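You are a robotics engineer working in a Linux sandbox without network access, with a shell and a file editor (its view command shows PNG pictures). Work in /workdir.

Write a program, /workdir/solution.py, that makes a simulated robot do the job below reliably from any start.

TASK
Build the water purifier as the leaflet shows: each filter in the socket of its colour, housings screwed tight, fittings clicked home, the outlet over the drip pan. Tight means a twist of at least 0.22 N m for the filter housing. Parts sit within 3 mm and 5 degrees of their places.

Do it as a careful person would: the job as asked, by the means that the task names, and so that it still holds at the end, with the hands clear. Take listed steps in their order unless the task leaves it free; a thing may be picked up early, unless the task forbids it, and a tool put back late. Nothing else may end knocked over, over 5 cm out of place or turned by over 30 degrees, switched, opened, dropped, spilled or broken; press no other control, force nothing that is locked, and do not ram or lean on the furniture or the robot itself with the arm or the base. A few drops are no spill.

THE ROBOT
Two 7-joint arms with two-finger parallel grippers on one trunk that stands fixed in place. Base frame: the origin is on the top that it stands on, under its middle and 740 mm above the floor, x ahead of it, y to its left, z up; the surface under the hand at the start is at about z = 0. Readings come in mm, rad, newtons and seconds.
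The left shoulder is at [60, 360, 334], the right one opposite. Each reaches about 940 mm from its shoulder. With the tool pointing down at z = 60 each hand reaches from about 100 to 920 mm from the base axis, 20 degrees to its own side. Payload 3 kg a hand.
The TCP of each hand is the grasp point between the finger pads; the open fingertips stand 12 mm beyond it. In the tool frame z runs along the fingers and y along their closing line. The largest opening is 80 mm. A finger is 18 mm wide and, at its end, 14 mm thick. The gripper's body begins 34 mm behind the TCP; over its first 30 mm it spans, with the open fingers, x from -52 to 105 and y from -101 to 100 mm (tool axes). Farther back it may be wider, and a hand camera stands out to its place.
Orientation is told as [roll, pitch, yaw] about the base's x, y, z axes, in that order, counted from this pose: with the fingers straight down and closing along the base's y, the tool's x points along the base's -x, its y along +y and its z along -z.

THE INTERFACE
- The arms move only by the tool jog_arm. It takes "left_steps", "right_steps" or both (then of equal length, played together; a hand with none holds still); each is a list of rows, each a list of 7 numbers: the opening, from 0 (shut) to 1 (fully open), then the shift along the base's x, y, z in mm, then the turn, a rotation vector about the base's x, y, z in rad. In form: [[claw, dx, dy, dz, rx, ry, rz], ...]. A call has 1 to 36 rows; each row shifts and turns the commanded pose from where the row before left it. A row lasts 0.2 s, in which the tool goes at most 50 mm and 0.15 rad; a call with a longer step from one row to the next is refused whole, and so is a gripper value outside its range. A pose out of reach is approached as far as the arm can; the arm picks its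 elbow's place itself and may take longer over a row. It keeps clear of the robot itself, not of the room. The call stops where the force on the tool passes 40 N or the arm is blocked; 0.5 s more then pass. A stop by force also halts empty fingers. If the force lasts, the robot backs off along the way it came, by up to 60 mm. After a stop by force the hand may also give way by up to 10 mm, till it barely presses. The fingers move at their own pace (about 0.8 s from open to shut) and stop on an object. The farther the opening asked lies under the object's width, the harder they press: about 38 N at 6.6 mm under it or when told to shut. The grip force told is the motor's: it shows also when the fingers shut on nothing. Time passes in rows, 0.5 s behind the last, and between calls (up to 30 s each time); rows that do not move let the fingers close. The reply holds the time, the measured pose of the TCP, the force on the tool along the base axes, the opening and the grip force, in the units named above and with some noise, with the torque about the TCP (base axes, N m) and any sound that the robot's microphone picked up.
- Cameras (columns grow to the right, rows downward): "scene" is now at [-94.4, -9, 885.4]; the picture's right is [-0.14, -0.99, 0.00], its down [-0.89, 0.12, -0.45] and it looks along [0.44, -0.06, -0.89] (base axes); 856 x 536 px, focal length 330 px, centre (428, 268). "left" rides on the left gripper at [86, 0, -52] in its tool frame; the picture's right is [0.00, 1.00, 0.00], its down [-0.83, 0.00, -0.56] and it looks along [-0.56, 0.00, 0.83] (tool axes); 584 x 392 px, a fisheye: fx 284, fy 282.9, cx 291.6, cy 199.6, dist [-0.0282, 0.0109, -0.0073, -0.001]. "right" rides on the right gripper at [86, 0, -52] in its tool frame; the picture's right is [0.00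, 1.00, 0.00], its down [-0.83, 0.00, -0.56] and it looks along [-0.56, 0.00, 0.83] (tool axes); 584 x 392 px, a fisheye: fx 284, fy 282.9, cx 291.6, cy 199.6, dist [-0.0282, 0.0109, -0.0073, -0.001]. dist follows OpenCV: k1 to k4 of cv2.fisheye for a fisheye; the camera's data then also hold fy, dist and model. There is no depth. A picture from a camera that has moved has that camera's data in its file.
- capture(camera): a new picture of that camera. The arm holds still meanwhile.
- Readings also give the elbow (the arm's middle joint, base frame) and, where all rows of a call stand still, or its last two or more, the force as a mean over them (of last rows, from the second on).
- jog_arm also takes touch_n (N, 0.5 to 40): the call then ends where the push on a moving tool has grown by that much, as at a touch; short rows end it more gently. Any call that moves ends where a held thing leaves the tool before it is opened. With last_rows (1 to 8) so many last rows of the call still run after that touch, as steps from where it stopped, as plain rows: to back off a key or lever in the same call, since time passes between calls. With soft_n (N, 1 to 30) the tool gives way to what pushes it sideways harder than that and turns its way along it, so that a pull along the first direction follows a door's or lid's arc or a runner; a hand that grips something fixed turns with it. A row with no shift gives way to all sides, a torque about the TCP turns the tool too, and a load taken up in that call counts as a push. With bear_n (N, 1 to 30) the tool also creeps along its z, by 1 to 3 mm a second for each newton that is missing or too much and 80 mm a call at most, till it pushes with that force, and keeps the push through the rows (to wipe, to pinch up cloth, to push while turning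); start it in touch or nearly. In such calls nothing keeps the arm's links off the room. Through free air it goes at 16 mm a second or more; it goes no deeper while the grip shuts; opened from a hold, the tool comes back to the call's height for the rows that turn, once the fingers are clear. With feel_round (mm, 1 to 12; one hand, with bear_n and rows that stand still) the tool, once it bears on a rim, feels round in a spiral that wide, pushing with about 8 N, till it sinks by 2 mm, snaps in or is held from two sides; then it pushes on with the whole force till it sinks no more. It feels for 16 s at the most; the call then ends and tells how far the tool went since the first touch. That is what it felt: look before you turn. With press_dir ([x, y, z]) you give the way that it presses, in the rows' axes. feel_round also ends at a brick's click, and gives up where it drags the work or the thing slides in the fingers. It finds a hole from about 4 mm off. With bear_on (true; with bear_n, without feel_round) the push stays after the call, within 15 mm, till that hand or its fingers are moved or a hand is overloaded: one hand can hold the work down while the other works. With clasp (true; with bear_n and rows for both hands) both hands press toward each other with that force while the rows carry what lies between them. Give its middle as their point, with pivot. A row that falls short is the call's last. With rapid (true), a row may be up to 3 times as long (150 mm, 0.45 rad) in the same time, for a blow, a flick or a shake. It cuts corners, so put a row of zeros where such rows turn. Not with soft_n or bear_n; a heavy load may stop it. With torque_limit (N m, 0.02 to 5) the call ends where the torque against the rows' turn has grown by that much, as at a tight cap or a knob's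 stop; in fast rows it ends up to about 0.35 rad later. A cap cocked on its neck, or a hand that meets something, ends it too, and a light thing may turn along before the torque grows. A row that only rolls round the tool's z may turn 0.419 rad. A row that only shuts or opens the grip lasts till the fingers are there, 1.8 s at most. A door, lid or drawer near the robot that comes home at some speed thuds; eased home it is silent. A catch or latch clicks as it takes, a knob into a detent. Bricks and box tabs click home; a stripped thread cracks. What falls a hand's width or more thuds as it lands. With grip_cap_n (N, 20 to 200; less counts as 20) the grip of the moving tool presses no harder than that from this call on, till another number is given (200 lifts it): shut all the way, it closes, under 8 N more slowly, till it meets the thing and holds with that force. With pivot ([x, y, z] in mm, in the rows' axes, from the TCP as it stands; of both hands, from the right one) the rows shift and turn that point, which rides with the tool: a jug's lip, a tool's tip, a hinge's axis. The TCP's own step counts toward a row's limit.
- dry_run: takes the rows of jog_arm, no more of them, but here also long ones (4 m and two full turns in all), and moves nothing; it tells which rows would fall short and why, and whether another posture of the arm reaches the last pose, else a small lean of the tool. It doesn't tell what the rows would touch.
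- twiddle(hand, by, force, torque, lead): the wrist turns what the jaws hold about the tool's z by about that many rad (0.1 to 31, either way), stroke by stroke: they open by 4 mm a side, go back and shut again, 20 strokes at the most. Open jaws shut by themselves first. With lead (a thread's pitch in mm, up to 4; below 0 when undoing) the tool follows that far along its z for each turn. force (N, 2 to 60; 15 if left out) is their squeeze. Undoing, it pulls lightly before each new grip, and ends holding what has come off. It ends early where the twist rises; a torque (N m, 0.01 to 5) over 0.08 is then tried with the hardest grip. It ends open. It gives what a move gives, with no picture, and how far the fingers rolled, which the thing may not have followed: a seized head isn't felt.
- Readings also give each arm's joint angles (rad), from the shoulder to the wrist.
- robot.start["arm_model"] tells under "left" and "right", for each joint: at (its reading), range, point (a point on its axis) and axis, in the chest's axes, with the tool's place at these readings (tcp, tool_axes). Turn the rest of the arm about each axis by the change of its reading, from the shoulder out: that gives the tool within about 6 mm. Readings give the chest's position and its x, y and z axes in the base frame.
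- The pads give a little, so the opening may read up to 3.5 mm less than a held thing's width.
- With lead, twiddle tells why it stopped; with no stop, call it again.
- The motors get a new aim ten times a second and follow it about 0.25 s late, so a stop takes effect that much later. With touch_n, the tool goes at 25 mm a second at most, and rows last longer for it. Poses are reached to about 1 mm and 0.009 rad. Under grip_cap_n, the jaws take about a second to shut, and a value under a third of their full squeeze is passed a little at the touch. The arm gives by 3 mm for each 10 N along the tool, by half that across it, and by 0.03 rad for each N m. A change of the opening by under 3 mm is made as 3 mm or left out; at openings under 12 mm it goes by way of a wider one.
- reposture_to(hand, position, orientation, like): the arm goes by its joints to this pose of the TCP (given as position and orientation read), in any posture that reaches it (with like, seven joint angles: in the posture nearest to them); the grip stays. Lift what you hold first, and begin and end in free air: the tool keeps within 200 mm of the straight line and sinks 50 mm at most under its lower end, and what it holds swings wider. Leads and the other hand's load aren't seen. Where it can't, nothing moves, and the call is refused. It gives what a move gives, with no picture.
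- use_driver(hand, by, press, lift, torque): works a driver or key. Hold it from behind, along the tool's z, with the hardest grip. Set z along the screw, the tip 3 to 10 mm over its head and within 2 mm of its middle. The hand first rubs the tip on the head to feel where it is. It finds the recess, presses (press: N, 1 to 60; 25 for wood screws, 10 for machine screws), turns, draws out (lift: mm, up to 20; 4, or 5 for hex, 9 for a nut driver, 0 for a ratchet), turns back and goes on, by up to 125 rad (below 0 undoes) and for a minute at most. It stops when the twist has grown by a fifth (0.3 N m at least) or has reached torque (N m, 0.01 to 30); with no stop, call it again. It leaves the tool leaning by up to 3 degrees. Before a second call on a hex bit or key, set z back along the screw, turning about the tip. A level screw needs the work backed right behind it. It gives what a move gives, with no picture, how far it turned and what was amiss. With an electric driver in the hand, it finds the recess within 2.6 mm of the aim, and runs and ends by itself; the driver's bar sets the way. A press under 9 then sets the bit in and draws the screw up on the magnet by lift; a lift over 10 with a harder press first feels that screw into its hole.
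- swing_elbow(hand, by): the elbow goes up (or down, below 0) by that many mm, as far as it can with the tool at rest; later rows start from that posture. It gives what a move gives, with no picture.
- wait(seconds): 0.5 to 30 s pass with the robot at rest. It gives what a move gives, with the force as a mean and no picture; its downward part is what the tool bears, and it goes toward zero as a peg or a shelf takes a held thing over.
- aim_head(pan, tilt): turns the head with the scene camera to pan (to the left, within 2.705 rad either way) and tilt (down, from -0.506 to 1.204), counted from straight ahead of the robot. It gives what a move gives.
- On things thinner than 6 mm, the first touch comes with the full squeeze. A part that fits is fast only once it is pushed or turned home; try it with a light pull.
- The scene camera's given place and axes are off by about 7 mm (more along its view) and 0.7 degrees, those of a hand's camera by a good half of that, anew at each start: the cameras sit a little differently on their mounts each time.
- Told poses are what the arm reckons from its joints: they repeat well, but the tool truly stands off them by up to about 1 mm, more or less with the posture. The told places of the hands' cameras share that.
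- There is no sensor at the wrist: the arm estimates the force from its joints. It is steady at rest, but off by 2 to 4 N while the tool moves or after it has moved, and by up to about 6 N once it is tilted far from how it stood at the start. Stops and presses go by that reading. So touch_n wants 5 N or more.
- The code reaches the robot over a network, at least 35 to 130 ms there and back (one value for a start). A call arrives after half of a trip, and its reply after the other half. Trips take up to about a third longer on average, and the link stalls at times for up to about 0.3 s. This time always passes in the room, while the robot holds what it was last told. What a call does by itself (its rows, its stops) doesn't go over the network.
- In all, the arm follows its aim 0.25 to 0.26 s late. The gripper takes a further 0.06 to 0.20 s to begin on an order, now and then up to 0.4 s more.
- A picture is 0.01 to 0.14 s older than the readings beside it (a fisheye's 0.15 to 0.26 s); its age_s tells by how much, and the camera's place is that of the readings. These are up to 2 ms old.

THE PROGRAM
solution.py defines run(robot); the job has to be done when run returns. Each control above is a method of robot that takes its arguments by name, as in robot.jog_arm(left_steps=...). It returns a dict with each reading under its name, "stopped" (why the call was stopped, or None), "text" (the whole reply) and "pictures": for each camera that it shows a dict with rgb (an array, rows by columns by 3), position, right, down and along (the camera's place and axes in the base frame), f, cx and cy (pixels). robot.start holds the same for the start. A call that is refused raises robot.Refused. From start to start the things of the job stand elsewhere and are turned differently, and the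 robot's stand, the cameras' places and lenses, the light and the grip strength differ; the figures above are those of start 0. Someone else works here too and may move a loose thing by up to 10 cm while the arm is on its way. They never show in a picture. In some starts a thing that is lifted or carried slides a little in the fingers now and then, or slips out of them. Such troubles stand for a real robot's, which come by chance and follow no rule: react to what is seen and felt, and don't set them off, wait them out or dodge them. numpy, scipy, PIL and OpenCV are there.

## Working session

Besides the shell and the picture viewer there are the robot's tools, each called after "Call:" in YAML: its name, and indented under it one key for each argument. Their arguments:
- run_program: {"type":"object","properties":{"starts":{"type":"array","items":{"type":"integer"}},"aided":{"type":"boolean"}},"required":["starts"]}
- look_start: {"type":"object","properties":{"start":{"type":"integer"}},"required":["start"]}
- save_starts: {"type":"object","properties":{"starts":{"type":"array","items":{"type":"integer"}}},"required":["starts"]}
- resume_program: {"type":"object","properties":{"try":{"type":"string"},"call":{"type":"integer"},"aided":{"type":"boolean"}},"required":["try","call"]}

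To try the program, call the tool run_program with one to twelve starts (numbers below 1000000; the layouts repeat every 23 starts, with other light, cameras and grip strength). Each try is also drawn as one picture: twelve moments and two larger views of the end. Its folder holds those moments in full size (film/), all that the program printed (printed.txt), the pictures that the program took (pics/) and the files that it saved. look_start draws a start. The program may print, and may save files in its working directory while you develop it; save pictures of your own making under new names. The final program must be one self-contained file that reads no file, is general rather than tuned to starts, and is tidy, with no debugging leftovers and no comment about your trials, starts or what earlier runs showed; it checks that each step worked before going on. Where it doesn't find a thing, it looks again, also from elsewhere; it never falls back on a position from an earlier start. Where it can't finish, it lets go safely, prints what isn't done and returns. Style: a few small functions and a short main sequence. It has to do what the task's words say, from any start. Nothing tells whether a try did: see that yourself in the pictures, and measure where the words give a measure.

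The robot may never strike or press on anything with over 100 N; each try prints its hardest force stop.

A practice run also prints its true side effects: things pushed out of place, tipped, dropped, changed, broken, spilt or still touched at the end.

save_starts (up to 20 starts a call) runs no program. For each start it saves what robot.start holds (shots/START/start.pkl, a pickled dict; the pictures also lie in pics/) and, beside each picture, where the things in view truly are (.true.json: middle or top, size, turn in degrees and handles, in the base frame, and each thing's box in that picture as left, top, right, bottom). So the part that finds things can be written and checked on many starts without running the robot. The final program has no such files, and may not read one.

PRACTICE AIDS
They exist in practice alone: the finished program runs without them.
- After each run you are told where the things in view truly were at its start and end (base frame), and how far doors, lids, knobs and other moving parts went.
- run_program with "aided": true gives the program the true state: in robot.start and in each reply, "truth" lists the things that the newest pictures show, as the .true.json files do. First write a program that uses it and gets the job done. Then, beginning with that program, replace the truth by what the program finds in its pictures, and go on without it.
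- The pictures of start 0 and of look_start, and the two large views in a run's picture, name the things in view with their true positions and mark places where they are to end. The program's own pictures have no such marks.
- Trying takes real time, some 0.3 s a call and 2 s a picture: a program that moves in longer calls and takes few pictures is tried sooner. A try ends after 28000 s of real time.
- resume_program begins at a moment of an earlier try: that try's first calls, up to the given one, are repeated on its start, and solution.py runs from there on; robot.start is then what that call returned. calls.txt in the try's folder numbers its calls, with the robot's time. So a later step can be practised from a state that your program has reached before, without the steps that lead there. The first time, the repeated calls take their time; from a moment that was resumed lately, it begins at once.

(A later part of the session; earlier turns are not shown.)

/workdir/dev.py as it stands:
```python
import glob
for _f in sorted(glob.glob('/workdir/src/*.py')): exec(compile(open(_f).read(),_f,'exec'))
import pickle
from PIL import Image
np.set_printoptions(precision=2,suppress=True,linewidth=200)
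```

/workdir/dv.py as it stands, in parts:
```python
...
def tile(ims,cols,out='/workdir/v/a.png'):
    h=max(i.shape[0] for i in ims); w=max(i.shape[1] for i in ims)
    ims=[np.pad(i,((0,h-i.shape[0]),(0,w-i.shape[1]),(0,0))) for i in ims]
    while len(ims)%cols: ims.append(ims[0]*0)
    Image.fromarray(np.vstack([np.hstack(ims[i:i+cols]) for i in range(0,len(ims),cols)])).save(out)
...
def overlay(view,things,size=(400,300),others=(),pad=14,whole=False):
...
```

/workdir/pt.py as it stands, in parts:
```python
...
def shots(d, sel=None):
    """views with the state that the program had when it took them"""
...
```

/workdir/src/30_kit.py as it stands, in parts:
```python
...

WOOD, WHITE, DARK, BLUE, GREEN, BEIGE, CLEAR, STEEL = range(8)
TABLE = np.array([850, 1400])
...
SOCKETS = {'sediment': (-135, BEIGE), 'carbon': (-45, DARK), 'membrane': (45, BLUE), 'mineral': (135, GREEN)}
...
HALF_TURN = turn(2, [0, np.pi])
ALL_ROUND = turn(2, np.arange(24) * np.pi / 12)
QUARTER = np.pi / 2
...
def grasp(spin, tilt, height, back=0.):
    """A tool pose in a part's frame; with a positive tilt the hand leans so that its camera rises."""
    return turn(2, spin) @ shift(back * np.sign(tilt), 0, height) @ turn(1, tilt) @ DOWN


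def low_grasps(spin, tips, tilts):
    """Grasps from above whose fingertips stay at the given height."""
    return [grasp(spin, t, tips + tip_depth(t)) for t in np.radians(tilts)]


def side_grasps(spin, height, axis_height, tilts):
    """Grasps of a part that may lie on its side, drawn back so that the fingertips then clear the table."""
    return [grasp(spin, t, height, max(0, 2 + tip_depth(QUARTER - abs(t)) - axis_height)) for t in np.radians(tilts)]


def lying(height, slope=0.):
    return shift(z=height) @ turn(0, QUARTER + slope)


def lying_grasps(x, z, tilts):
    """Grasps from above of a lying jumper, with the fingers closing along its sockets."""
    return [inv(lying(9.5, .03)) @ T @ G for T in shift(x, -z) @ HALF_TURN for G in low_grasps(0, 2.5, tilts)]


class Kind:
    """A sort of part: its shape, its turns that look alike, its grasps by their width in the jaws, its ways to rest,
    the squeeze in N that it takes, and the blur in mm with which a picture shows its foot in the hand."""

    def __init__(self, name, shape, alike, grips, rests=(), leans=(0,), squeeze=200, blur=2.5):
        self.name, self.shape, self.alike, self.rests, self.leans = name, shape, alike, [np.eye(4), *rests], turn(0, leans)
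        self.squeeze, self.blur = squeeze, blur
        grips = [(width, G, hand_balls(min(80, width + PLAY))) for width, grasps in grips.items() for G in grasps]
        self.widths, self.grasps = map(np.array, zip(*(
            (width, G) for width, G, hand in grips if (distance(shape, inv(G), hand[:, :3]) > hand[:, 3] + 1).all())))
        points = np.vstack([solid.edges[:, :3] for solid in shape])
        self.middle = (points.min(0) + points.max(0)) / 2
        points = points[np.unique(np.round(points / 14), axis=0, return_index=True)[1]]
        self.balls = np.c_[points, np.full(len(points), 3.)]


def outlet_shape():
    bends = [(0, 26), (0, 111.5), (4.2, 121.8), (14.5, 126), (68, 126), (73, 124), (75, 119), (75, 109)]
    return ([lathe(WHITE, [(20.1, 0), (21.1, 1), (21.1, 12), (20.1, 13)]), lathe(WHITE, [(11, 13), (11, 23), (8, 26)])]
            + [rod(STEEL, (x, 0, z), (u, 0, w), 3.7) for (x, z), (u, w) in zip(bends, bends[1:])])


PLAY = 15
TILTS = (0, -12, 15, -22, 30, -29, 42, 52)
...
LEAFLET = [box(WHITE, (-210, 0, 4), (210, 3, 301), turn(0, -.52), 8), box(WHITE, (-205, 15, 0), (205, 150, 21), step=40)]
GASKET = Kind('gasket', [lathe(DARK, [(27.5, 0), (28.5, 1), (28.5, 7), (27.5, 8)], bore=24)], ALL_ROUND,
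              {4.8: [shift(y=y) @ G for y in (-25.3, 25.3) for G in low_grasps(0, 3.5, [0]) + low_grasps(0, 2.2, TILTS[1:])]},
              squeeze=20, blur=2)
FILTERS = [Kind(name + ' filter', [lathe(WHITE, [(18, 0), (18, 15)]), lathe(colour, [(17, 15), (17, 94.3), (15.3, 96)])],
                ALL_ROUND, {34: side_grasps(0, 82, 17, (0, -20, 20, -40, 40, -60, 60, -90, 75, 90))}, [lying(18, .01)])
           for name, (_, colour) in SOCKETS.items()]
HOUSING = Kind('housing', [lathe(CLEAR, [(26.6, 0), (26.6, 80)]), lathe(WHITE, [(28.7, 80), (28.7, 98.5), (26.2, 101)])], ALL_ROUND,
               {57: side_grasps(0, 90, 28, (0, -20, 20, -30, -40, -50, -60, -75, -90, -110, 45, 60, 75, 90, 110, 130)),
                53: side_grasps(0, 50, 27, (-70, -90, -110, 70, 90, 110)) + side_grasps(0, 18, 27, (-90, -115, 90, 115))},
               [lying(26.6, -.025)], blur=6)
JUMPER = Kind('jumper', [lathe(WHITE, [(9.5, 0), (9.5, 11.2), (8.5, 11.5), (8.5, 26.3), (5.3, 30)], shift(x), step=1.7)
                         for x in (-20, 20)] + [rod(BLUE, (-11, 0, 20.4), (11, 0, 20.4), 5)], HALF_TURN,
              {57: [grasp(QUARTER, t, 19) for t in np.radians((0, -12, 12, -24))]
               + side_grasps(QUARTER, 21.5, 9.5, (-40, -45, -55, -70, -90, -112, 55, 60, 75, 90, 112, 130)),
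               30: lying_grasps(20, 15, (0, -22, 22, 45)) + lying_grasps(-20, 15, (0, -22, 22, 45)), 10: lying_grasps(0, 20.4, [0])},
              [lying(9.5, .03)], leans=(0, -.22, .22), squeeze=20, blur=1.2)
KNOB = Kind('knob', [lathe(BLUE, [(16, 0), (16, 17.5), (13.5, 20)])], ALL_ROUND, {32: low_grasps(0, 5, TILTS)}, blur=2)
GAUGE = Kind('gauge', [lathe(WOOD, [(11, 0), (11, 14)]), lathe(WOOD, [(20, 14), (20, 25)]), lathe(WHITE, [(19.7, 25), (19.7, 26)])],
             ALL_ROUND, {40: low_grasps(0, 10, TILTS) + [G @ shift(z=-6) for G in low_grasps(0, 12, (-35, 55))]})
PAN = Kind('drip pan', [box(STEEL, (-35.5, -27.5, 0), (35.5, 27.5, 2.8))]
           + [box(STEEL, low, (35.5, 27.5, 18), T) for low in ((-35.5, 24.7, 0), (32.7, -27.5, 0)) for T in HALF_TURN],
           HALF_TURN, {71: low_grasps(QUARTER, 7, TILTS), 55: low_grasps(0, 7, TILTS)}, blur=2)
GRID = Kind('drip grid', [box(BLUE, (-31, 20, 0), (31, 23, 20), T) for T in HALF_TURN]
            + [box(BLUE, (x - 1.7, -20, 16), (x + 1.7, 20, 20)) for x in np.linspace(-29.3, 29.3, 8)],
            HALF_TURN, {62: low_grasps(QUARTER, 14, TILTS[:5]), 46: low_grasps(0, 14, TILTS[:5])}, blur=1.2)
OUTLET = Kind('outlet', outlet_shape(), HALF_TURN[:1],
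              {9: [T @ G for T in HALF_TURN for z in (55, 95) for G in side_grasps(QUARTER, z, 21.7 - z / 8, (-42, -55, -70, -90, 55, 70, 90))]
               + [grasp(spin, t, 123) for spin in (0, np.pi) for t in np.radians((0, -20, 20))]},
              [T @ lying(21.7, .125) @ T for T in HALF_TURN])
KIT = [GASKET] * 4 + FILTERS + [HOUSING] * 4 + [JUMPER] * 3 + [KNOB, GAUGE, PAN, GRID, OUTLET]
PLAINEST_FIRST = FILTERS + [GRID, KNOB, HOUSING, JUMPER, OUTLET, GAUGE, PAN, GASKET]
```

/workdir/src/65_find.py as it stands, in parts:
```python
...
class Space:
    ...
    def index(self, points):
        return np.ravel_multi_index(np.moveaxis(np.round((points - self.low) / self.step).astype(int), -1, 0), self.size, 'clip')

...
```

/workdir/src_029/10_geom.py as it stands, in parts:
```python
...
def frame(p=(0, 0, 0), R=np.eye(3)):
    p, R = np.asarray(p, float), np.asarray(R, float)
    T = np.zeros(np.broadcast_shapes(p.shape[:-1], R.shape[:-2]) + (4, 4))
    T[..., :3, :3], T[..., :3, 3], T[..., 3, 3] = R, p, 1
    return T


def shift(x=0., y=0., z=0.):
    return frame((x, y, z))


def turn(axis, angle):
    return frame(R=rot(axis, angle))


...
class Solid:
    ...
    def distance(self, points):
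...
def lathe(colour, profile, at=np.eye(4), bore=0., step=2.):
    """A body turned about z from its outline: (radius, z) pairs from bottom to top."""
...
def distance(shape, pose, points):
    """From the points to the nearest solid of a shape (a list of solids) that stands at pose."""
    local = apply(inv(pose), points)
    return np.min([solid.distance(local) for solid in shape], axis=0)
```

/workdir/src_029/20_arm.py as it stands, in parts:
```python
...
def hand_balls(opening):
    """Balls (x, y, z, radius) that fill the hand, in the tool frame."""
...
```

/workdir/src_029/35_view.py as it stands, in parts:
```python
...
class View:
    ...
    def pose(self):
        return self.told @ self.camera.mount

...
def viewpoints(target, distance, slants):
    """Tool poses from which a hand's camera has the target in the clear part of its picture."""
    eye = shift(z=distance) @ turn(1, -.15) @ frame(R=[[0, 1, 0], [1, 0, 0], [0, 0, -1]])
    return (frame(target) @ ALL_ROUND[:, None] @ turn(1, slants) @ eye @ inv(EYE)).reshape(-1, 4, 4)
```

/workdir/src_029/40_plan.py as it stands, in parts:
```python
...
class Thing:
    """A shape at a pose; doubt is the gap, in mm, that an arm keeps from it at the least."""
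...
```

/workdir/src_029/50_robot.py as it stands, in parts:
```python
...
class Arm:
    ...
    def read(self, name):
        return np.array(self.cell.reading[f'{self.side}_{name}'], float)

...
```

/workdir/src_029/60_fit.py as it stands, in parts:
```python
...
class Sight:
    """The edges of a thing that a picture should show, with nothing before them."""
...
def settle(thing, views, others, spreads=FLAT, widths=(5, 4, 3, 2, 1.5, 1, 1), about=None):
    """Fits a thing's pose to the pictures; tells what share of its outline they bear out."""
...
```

View /workdir/v/a.png

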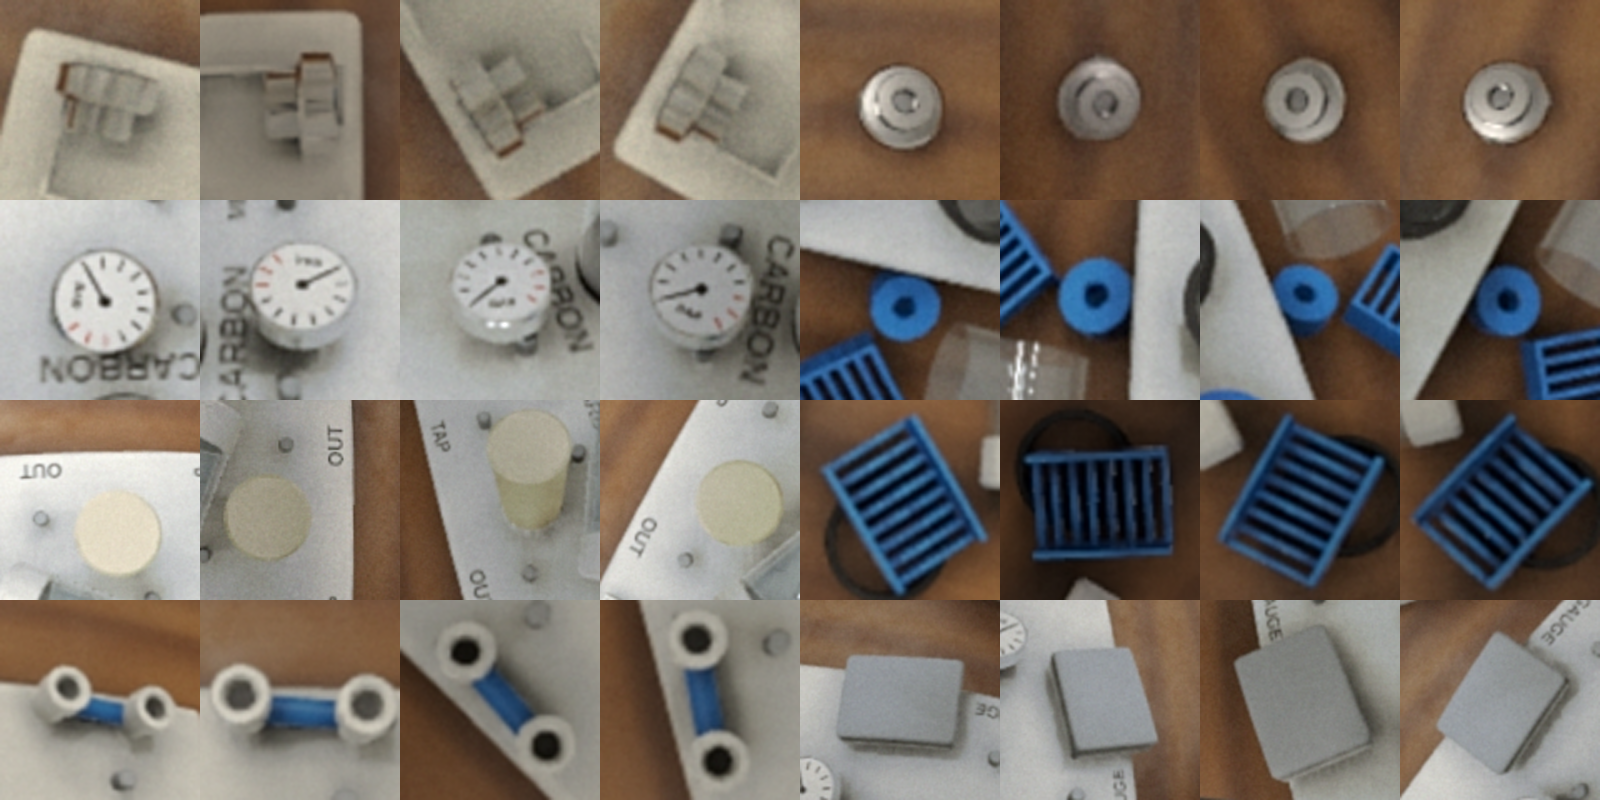

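```bash
cd /workdir
python - <<'E'
import re
def sub(f,a,b,n=1):
    s=open(f).read(); assert a in s,(f,a); open(f,'w').write(s.replace(a,b,n))
k='src/30_kit.py'
sub(k,"WOOD, WHITE, DARK, BLUE, GREEN, BEIGE, CLEAR, STEEL = range(8)","WOOD, WHITE, DARK, BLUE, GREEN, BEIGE, CLEAR, STEEL = range(8)")
s=open(k).read()
a=s.index('class Kind:'); b=s.index('def outlet_shape')
s=s[:a]+'''def pinches(axis, *centres):
    """Grasps from every side, deep and shallow, that close along an axis (0, 1, 2) of a part about these points."""
    line = (turn(2, QUARTER), np.eye(4), turn(0, QUARTER))[axis]
    return [frame(centre) @ line @ turn(1, tilt) @ DOWN @ shift(z=-back)
            for centre in centres for tilt in np.radians(range(0, 360, 15)) for back in (1, 7)]


class Kind:
    """A sort of part: its shape, its turns that look alike, its usual and its spare grasps by their width in the jaws,
    its ways to rest, the squeeze in N that it takes, and the blur in mm with which a picture shows its foot in the hand."""

    def __init__(self, name, shape, alike, usual, spare, rests=(), leans=(0,), squeeze=200, blur=2.5):
        self.name, self.shape, self.alike, self.leans = name, shape, alike, turn(0, leans)
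        self.rests, self.squeeze, self.blur = np.array([np.eye(4), *rests]), squeeze, blur
        usual, spare = ([(width, G) for width, grasps in grips.items() for G in grasps if self.fits(width, G)]
                        for grips in (usual, spare))
        self.usual, (self.widths, self.grasps) = len(usual), map(np.array, zip(*usual, *spare))
        self.points = np.vstack([solid.edges[:, :3] for solid in shape])
        self.middle = (self.points.min(0) + self.points.max(0)) / 2
        points = self.points[np.unique(np.round(self.points / 14), axis=0, return_index=True)[1]]
        self.balls = np.c_[points, np.full(len(points), 3.)]

    def fits(self, width, grasp):
        hand = hand_balls(min(80, width + PLAY))
        return (distance(self.shape, inv(grasp), hand[:, :3]) > hand[:, 3] + 1).all()


'''+s[b:]
a=s.index("GASKET = Kind("); b=s.index("KIT = [")
s=s[:a]+'''GASKET = Kind('gasket', [lathe(DARK, [(27.5, 0), (28.5, 1), (28.5, 7), (27.5, 8)], bore=24)], ALL_ROUND,
              {4.8: [shift(y=y) @ G for y in (-25.3, 25.3) for G in low_grasps(0, 3.5, [0]) + low_grasps(0, 2.2, TILTS[1:])]},
              {4.8: pinches(1, (0, -25.3, 4), (0, 25.3, 4)), 8: pinches(2, (-25, 0, 4), (25, 0, 4))},
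              [shift(z=8) @ turn(0, np.pi)], squeeze=20, blur=2)
FILTERS = [Kind(name + ' filter', [lathe(WHITE, [(18, 0), (18, 15)]), lathe(colour, [(17, 15), (17, 94.3), (15.3, 96)])],
                ALL_ROUND, {34: side_grasps(0, 82, 17, (0, -20, 20, -40, 40, -60, 60, -90, 75, 90))},
                {34: pinches(1, (0, 0, 30), (0, 0, 55), (0, 0, 82))}, [lying(18, .01)])
           for name, (_, colour) in SOCKETS.items()]
HOUSING = Kind('housing', [lathe(CLEAR, [(26.6, 0), (26.6, 80)]), lathe(WHITE, [(28.7, 80), (28.7, 98.5), (26.2, 101)])], ALL_ROUND,
               {57: side_grasps(0, 90, 28, (0, -20, 20, -30, -40, -50, -60, -75, -90, -110, 45, 60, 75, 90, 110, 130)),
                53: side_grasps(0, 50, 27, (-70, -90, -110, 70, 90, 110)) + side_grasps(0, 18, 27, (-90, -115, 90, 115))},
               {57: pinches(1, (0, 0, 90)), 53: pinches(1, (0, 0, 14), (0, 0, 38), (0, 0, 62))}, [lying(26.6, -.025)], blur=6)
JUMPER = Kind('jumper', [solid for x in (-20, 20) for solid in (
                  lathe(WHITE, [(9.5, 0), (9.5, 11.2)], shift(x), 5, 1.7), lathe(WHITE, [(8.5, 11.2), (8.5, 26.3), (5.3, 30)], shift(x), step=1.7))]
              + [rod(BLUE, (-11, 0, 20.4), (11, 0, 20.4), 5)], HALF_TURN,
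              {57: [grasp(QUARTER, t, 19) for t in np.radians((0, -12, 12, -24))]
               + side_grasps(QUARTER, 21.5, 9.5, (-40, -45, -55, -70, -90, -112, 55, 60, 75, 90, 112, 130)),
               30: lying_grasps(20, 15, (0, -22, 22, 45)) + lying_grasps(-20, 15, (0, -22, 22, 45)), 10: lying_grasps(0, 20.4, [0])},
              {58: pinches(0, (0, 0, 15)), 18: pinches(1, (-20, 0, 15), (20, 0, 15)), 30: pinches(2, (-20, 0, 15), (20, 0, 15))},
              [lying(9.5, .03)], leans=(0, -.22, .22), squeeze=20, blur=1.2)
KNOB = Kind('knob', [lathe(BLUE, [(16, 0), (16, 9)], bore=5), lathe(BLUE, [(16, 9), (16, 17.5), (13.5, 20)])], ALL_ROUND,
            {32: low_grasps(0, 5, TILTS)}, {32: pinches(1, (0, 0, 10)), 20: pinches(2, (-5, 0, 10), (5, 0, 10))}, blur=2)
GAUGE = Kind('gauge', [lathe(WOOD, [(11, 0), (11, 14)]), lathe(WOOD, [(20, 14), (20, 25)]), lathe(WHITE, [(19.7, 25), (19.7, 26)])],
             ALL_ROUND, {40: low_grasps(0, 10, TILTS) + [G @ shift(z=-6) for G in low_grasps(0, 12, (-35, 55))]},
             {40: pinches(1, (0, 0, 19)), 26: pinches(2, (0, 0, 13))})
PAN = Kind('drip pan', [box(STEEL, (-35.5, -27.5, 0), (35.5, 27.5, 2.8))]
           + [box(STEEL, low, (35.5, 27.5, 18), T) for low in ((-35.5, 24.7, 0), (32.7, -27.5, 0)) for T in HALF_TURN],
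           HALF_TURN, {71: low_grasps(QUARTER, 7, TILTS), 55: low_grasps(0, 7, TILTS)},
           {71: pinches(0, (0, -14, 9), (0, 0, 9), (0, 14, 9)), 55: pinches(1, (-22, 0, 9), (0, 0, 9), (22, 0, 9))}, blur=2)
GRID = Kind('drip grid', [box(BLUE, (-31, 20, 0), (31, 23, 20), T) for T in HALF_TURN]
            + [box(BLUE, (x - 1.7, -20, 16), (x + 1.7, 20, 20)) for x in np.linspace(-29.3, 29.3, 8)],
            HALF_TURN, {62: low_grasps(QUARTER, 14, TILTS[:5]), 46: low_grasps(0, 14, TILTS[:5])},
            {62: pinches(0, (0, -14, 15), (0, 14, 15)), 46: pinches(1, (-18, 0, 12), (0, 0, 12), (18, 0, 12))}, blur=1.2)
OUTLET = Kind('outlet', outlet_shape(), HALF_TURN[:1],
              {9: [T @ G for T in HALF_TURN for z in (55, 95) for G in side_grasps(QUARTER, z, 21.7 - z / 8, (-42, -55, -70, -90, 55, 70, 90))]
               + [grasp(spin, t, 123) for spin in (0, np.pi) for t in np.radians((0, -20, 20))]},
              {9: [T @ G for T in ALL_ROUND[::3] for G in pinches(1, (0, 0, 45), (0, 0, 80))[::2]]
               + [G @ T for T in HALF_TURN for axis in (1, 2) for G in pinches(axis, (40, 0, 126))[::2]]},
              [T @ lying(21.7, .125) @ T for T in HALF_TURN])
'''+s[b:]
open(k,'w').write(s)
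E
time python -c "
from dev import *
for k in dict.fromkeys(KIT): print(k.name,k.usual,len(k.grasps),len(k.balls))"
```

```text
gasket 16 136 32
sediment filter 10 102 64
carbon filter 10 102 64
membrane filter 10 102 64
mineral filter 10 102 64
housing 23 114 128
jumper 34 230 38
knob 8 152 18
gauge 10 106 24
drip pan 16 252 52
drip grid 10 220 45
outlet 32 235 48
real	0m0.856s
user	0m0.994s
sys	0m0.040s
```

```bash
cd /workdir && python - <<'E'
def sub(f,a,b,n=1):
    s=open(f).read(); assert a in s,(f,a); open(f,'w').write(s.replace(a,b,n))
sub('src/30_kit.py',"""              [shift(z=8) @ turn(0, np.pi)], squeeze=20, blur=2)""","              squeeze=20, blur=2)")
E
cat > t52.py <<'E'
from cases import *
NEW=[lathe(STEEL,[(11,0),(11,14)],bore=5),lathe(STEEL,[(20,14),(20,25)]),lathe(WHITE,[(19.7,25),(19.7,26)])]
ims=[]
for d in ('runs/029_start27','runs/029_start32','runs/023_start0','runs/025_start39','runs/025_start43'):
    try: A=list(shots(d,lambda r:r['parts'][16][0] is not None and r['name']!='scene'))
    except Exception as e: print(d,e); continue
    for v in A:
        g=v.parts[16]
        if norm(v.pose[:3,3]-g.middle)<(260 if g.seat is None else 200) and v.load is None and Sight(v,g,[v.base]).clear>.8:
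            T=[t for t in v.truth or [] if 'gauge' in t['name']]; out=[]
            for sh in (GAUGE.shape,NEW):
                h=Thing(sh,g.pose,0,GAUGE); s=settle(h,[v],[v.base],widths=WIDE); out+=['%.2f'%s,(h.middle-T[0]['centre']).round(1) if T else '']
            print(d[-11:],v.k,g.seat is not None,int(norm(v.pose[:3,3]-g.middle)),*out); ims.append(overlay(v,[h],(200,200)))
tile(ims[:32],8)
E
python t52.py | head -40
```

```text
029_start27 20 False 185 0.86 [ 0.7 -0.5 -0. ] 0.65 [ 0.6 -0.3 -0.1]
029_start27 29 False 252 0.88 [ 0.4  0.9 -0. ] 0.60 [ 0.3  0.8 -0. ]
029_start27 39 False 175 0.87 [ 1.3  0.6 -0.1] 0.70 [ 1.1  0.6 -0.1]
029_start27 87 False 182 0.89 [ 0.4 -0.7 -0. ] 0.78 [ 0.4 -0.7 -0.1]
029_start27 89 True 150 0.32 [ 2.3  1.2 -0.1] 0.36 [ 2.3  1.3 -0.1]
029_start27 95 True 194 0.75 [-0.4  2.2 -0.2] 0.52 [-0.2  1.8 -0.1]
029_start32 150 False 209 0.68 [ 0.   0.9 -0. ] 0.71 [-0.1  1.  -0.1]
029_start32 152 True 171 0.40 [-0.5  2.  -0.1] 0.43 [ 1.3 -0.1 -0.1]
029_start32 155 True 171 0.59 [-0.1 -0.4 -0.1] 0.64 [ 0.1  0.1 -0.1]
runs/023_start0 'parts'
025_start39 47 False 256 0.89 [-0.2  0.1 -0. ] 0.71 [-0.2  0.2 -0.1]
025_start39 50 False 219 0.87 [-0.3  0.9 -0. ] 0.64 [-0.3  0.8 -0.1]
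025_start39 57 False 237 0.88 [-0.1  1.4 -0. ] 0.75 [-0.   1.5 -0.1]
025_start39 72 False 252 0.87 [ 0.4  0.7 -0. ] 0.64 [ 0.5  0.9 -0.1]
025_start39 101 False 204 0.84 [-1.4  1.3 -0.1] 0.76 [-1.6  1.  -0.1]
025_start39 103 True 171 0.44 [-2.5  0.3 -0.2] 0.55 [-0.7 -1.7 -0.2]
```

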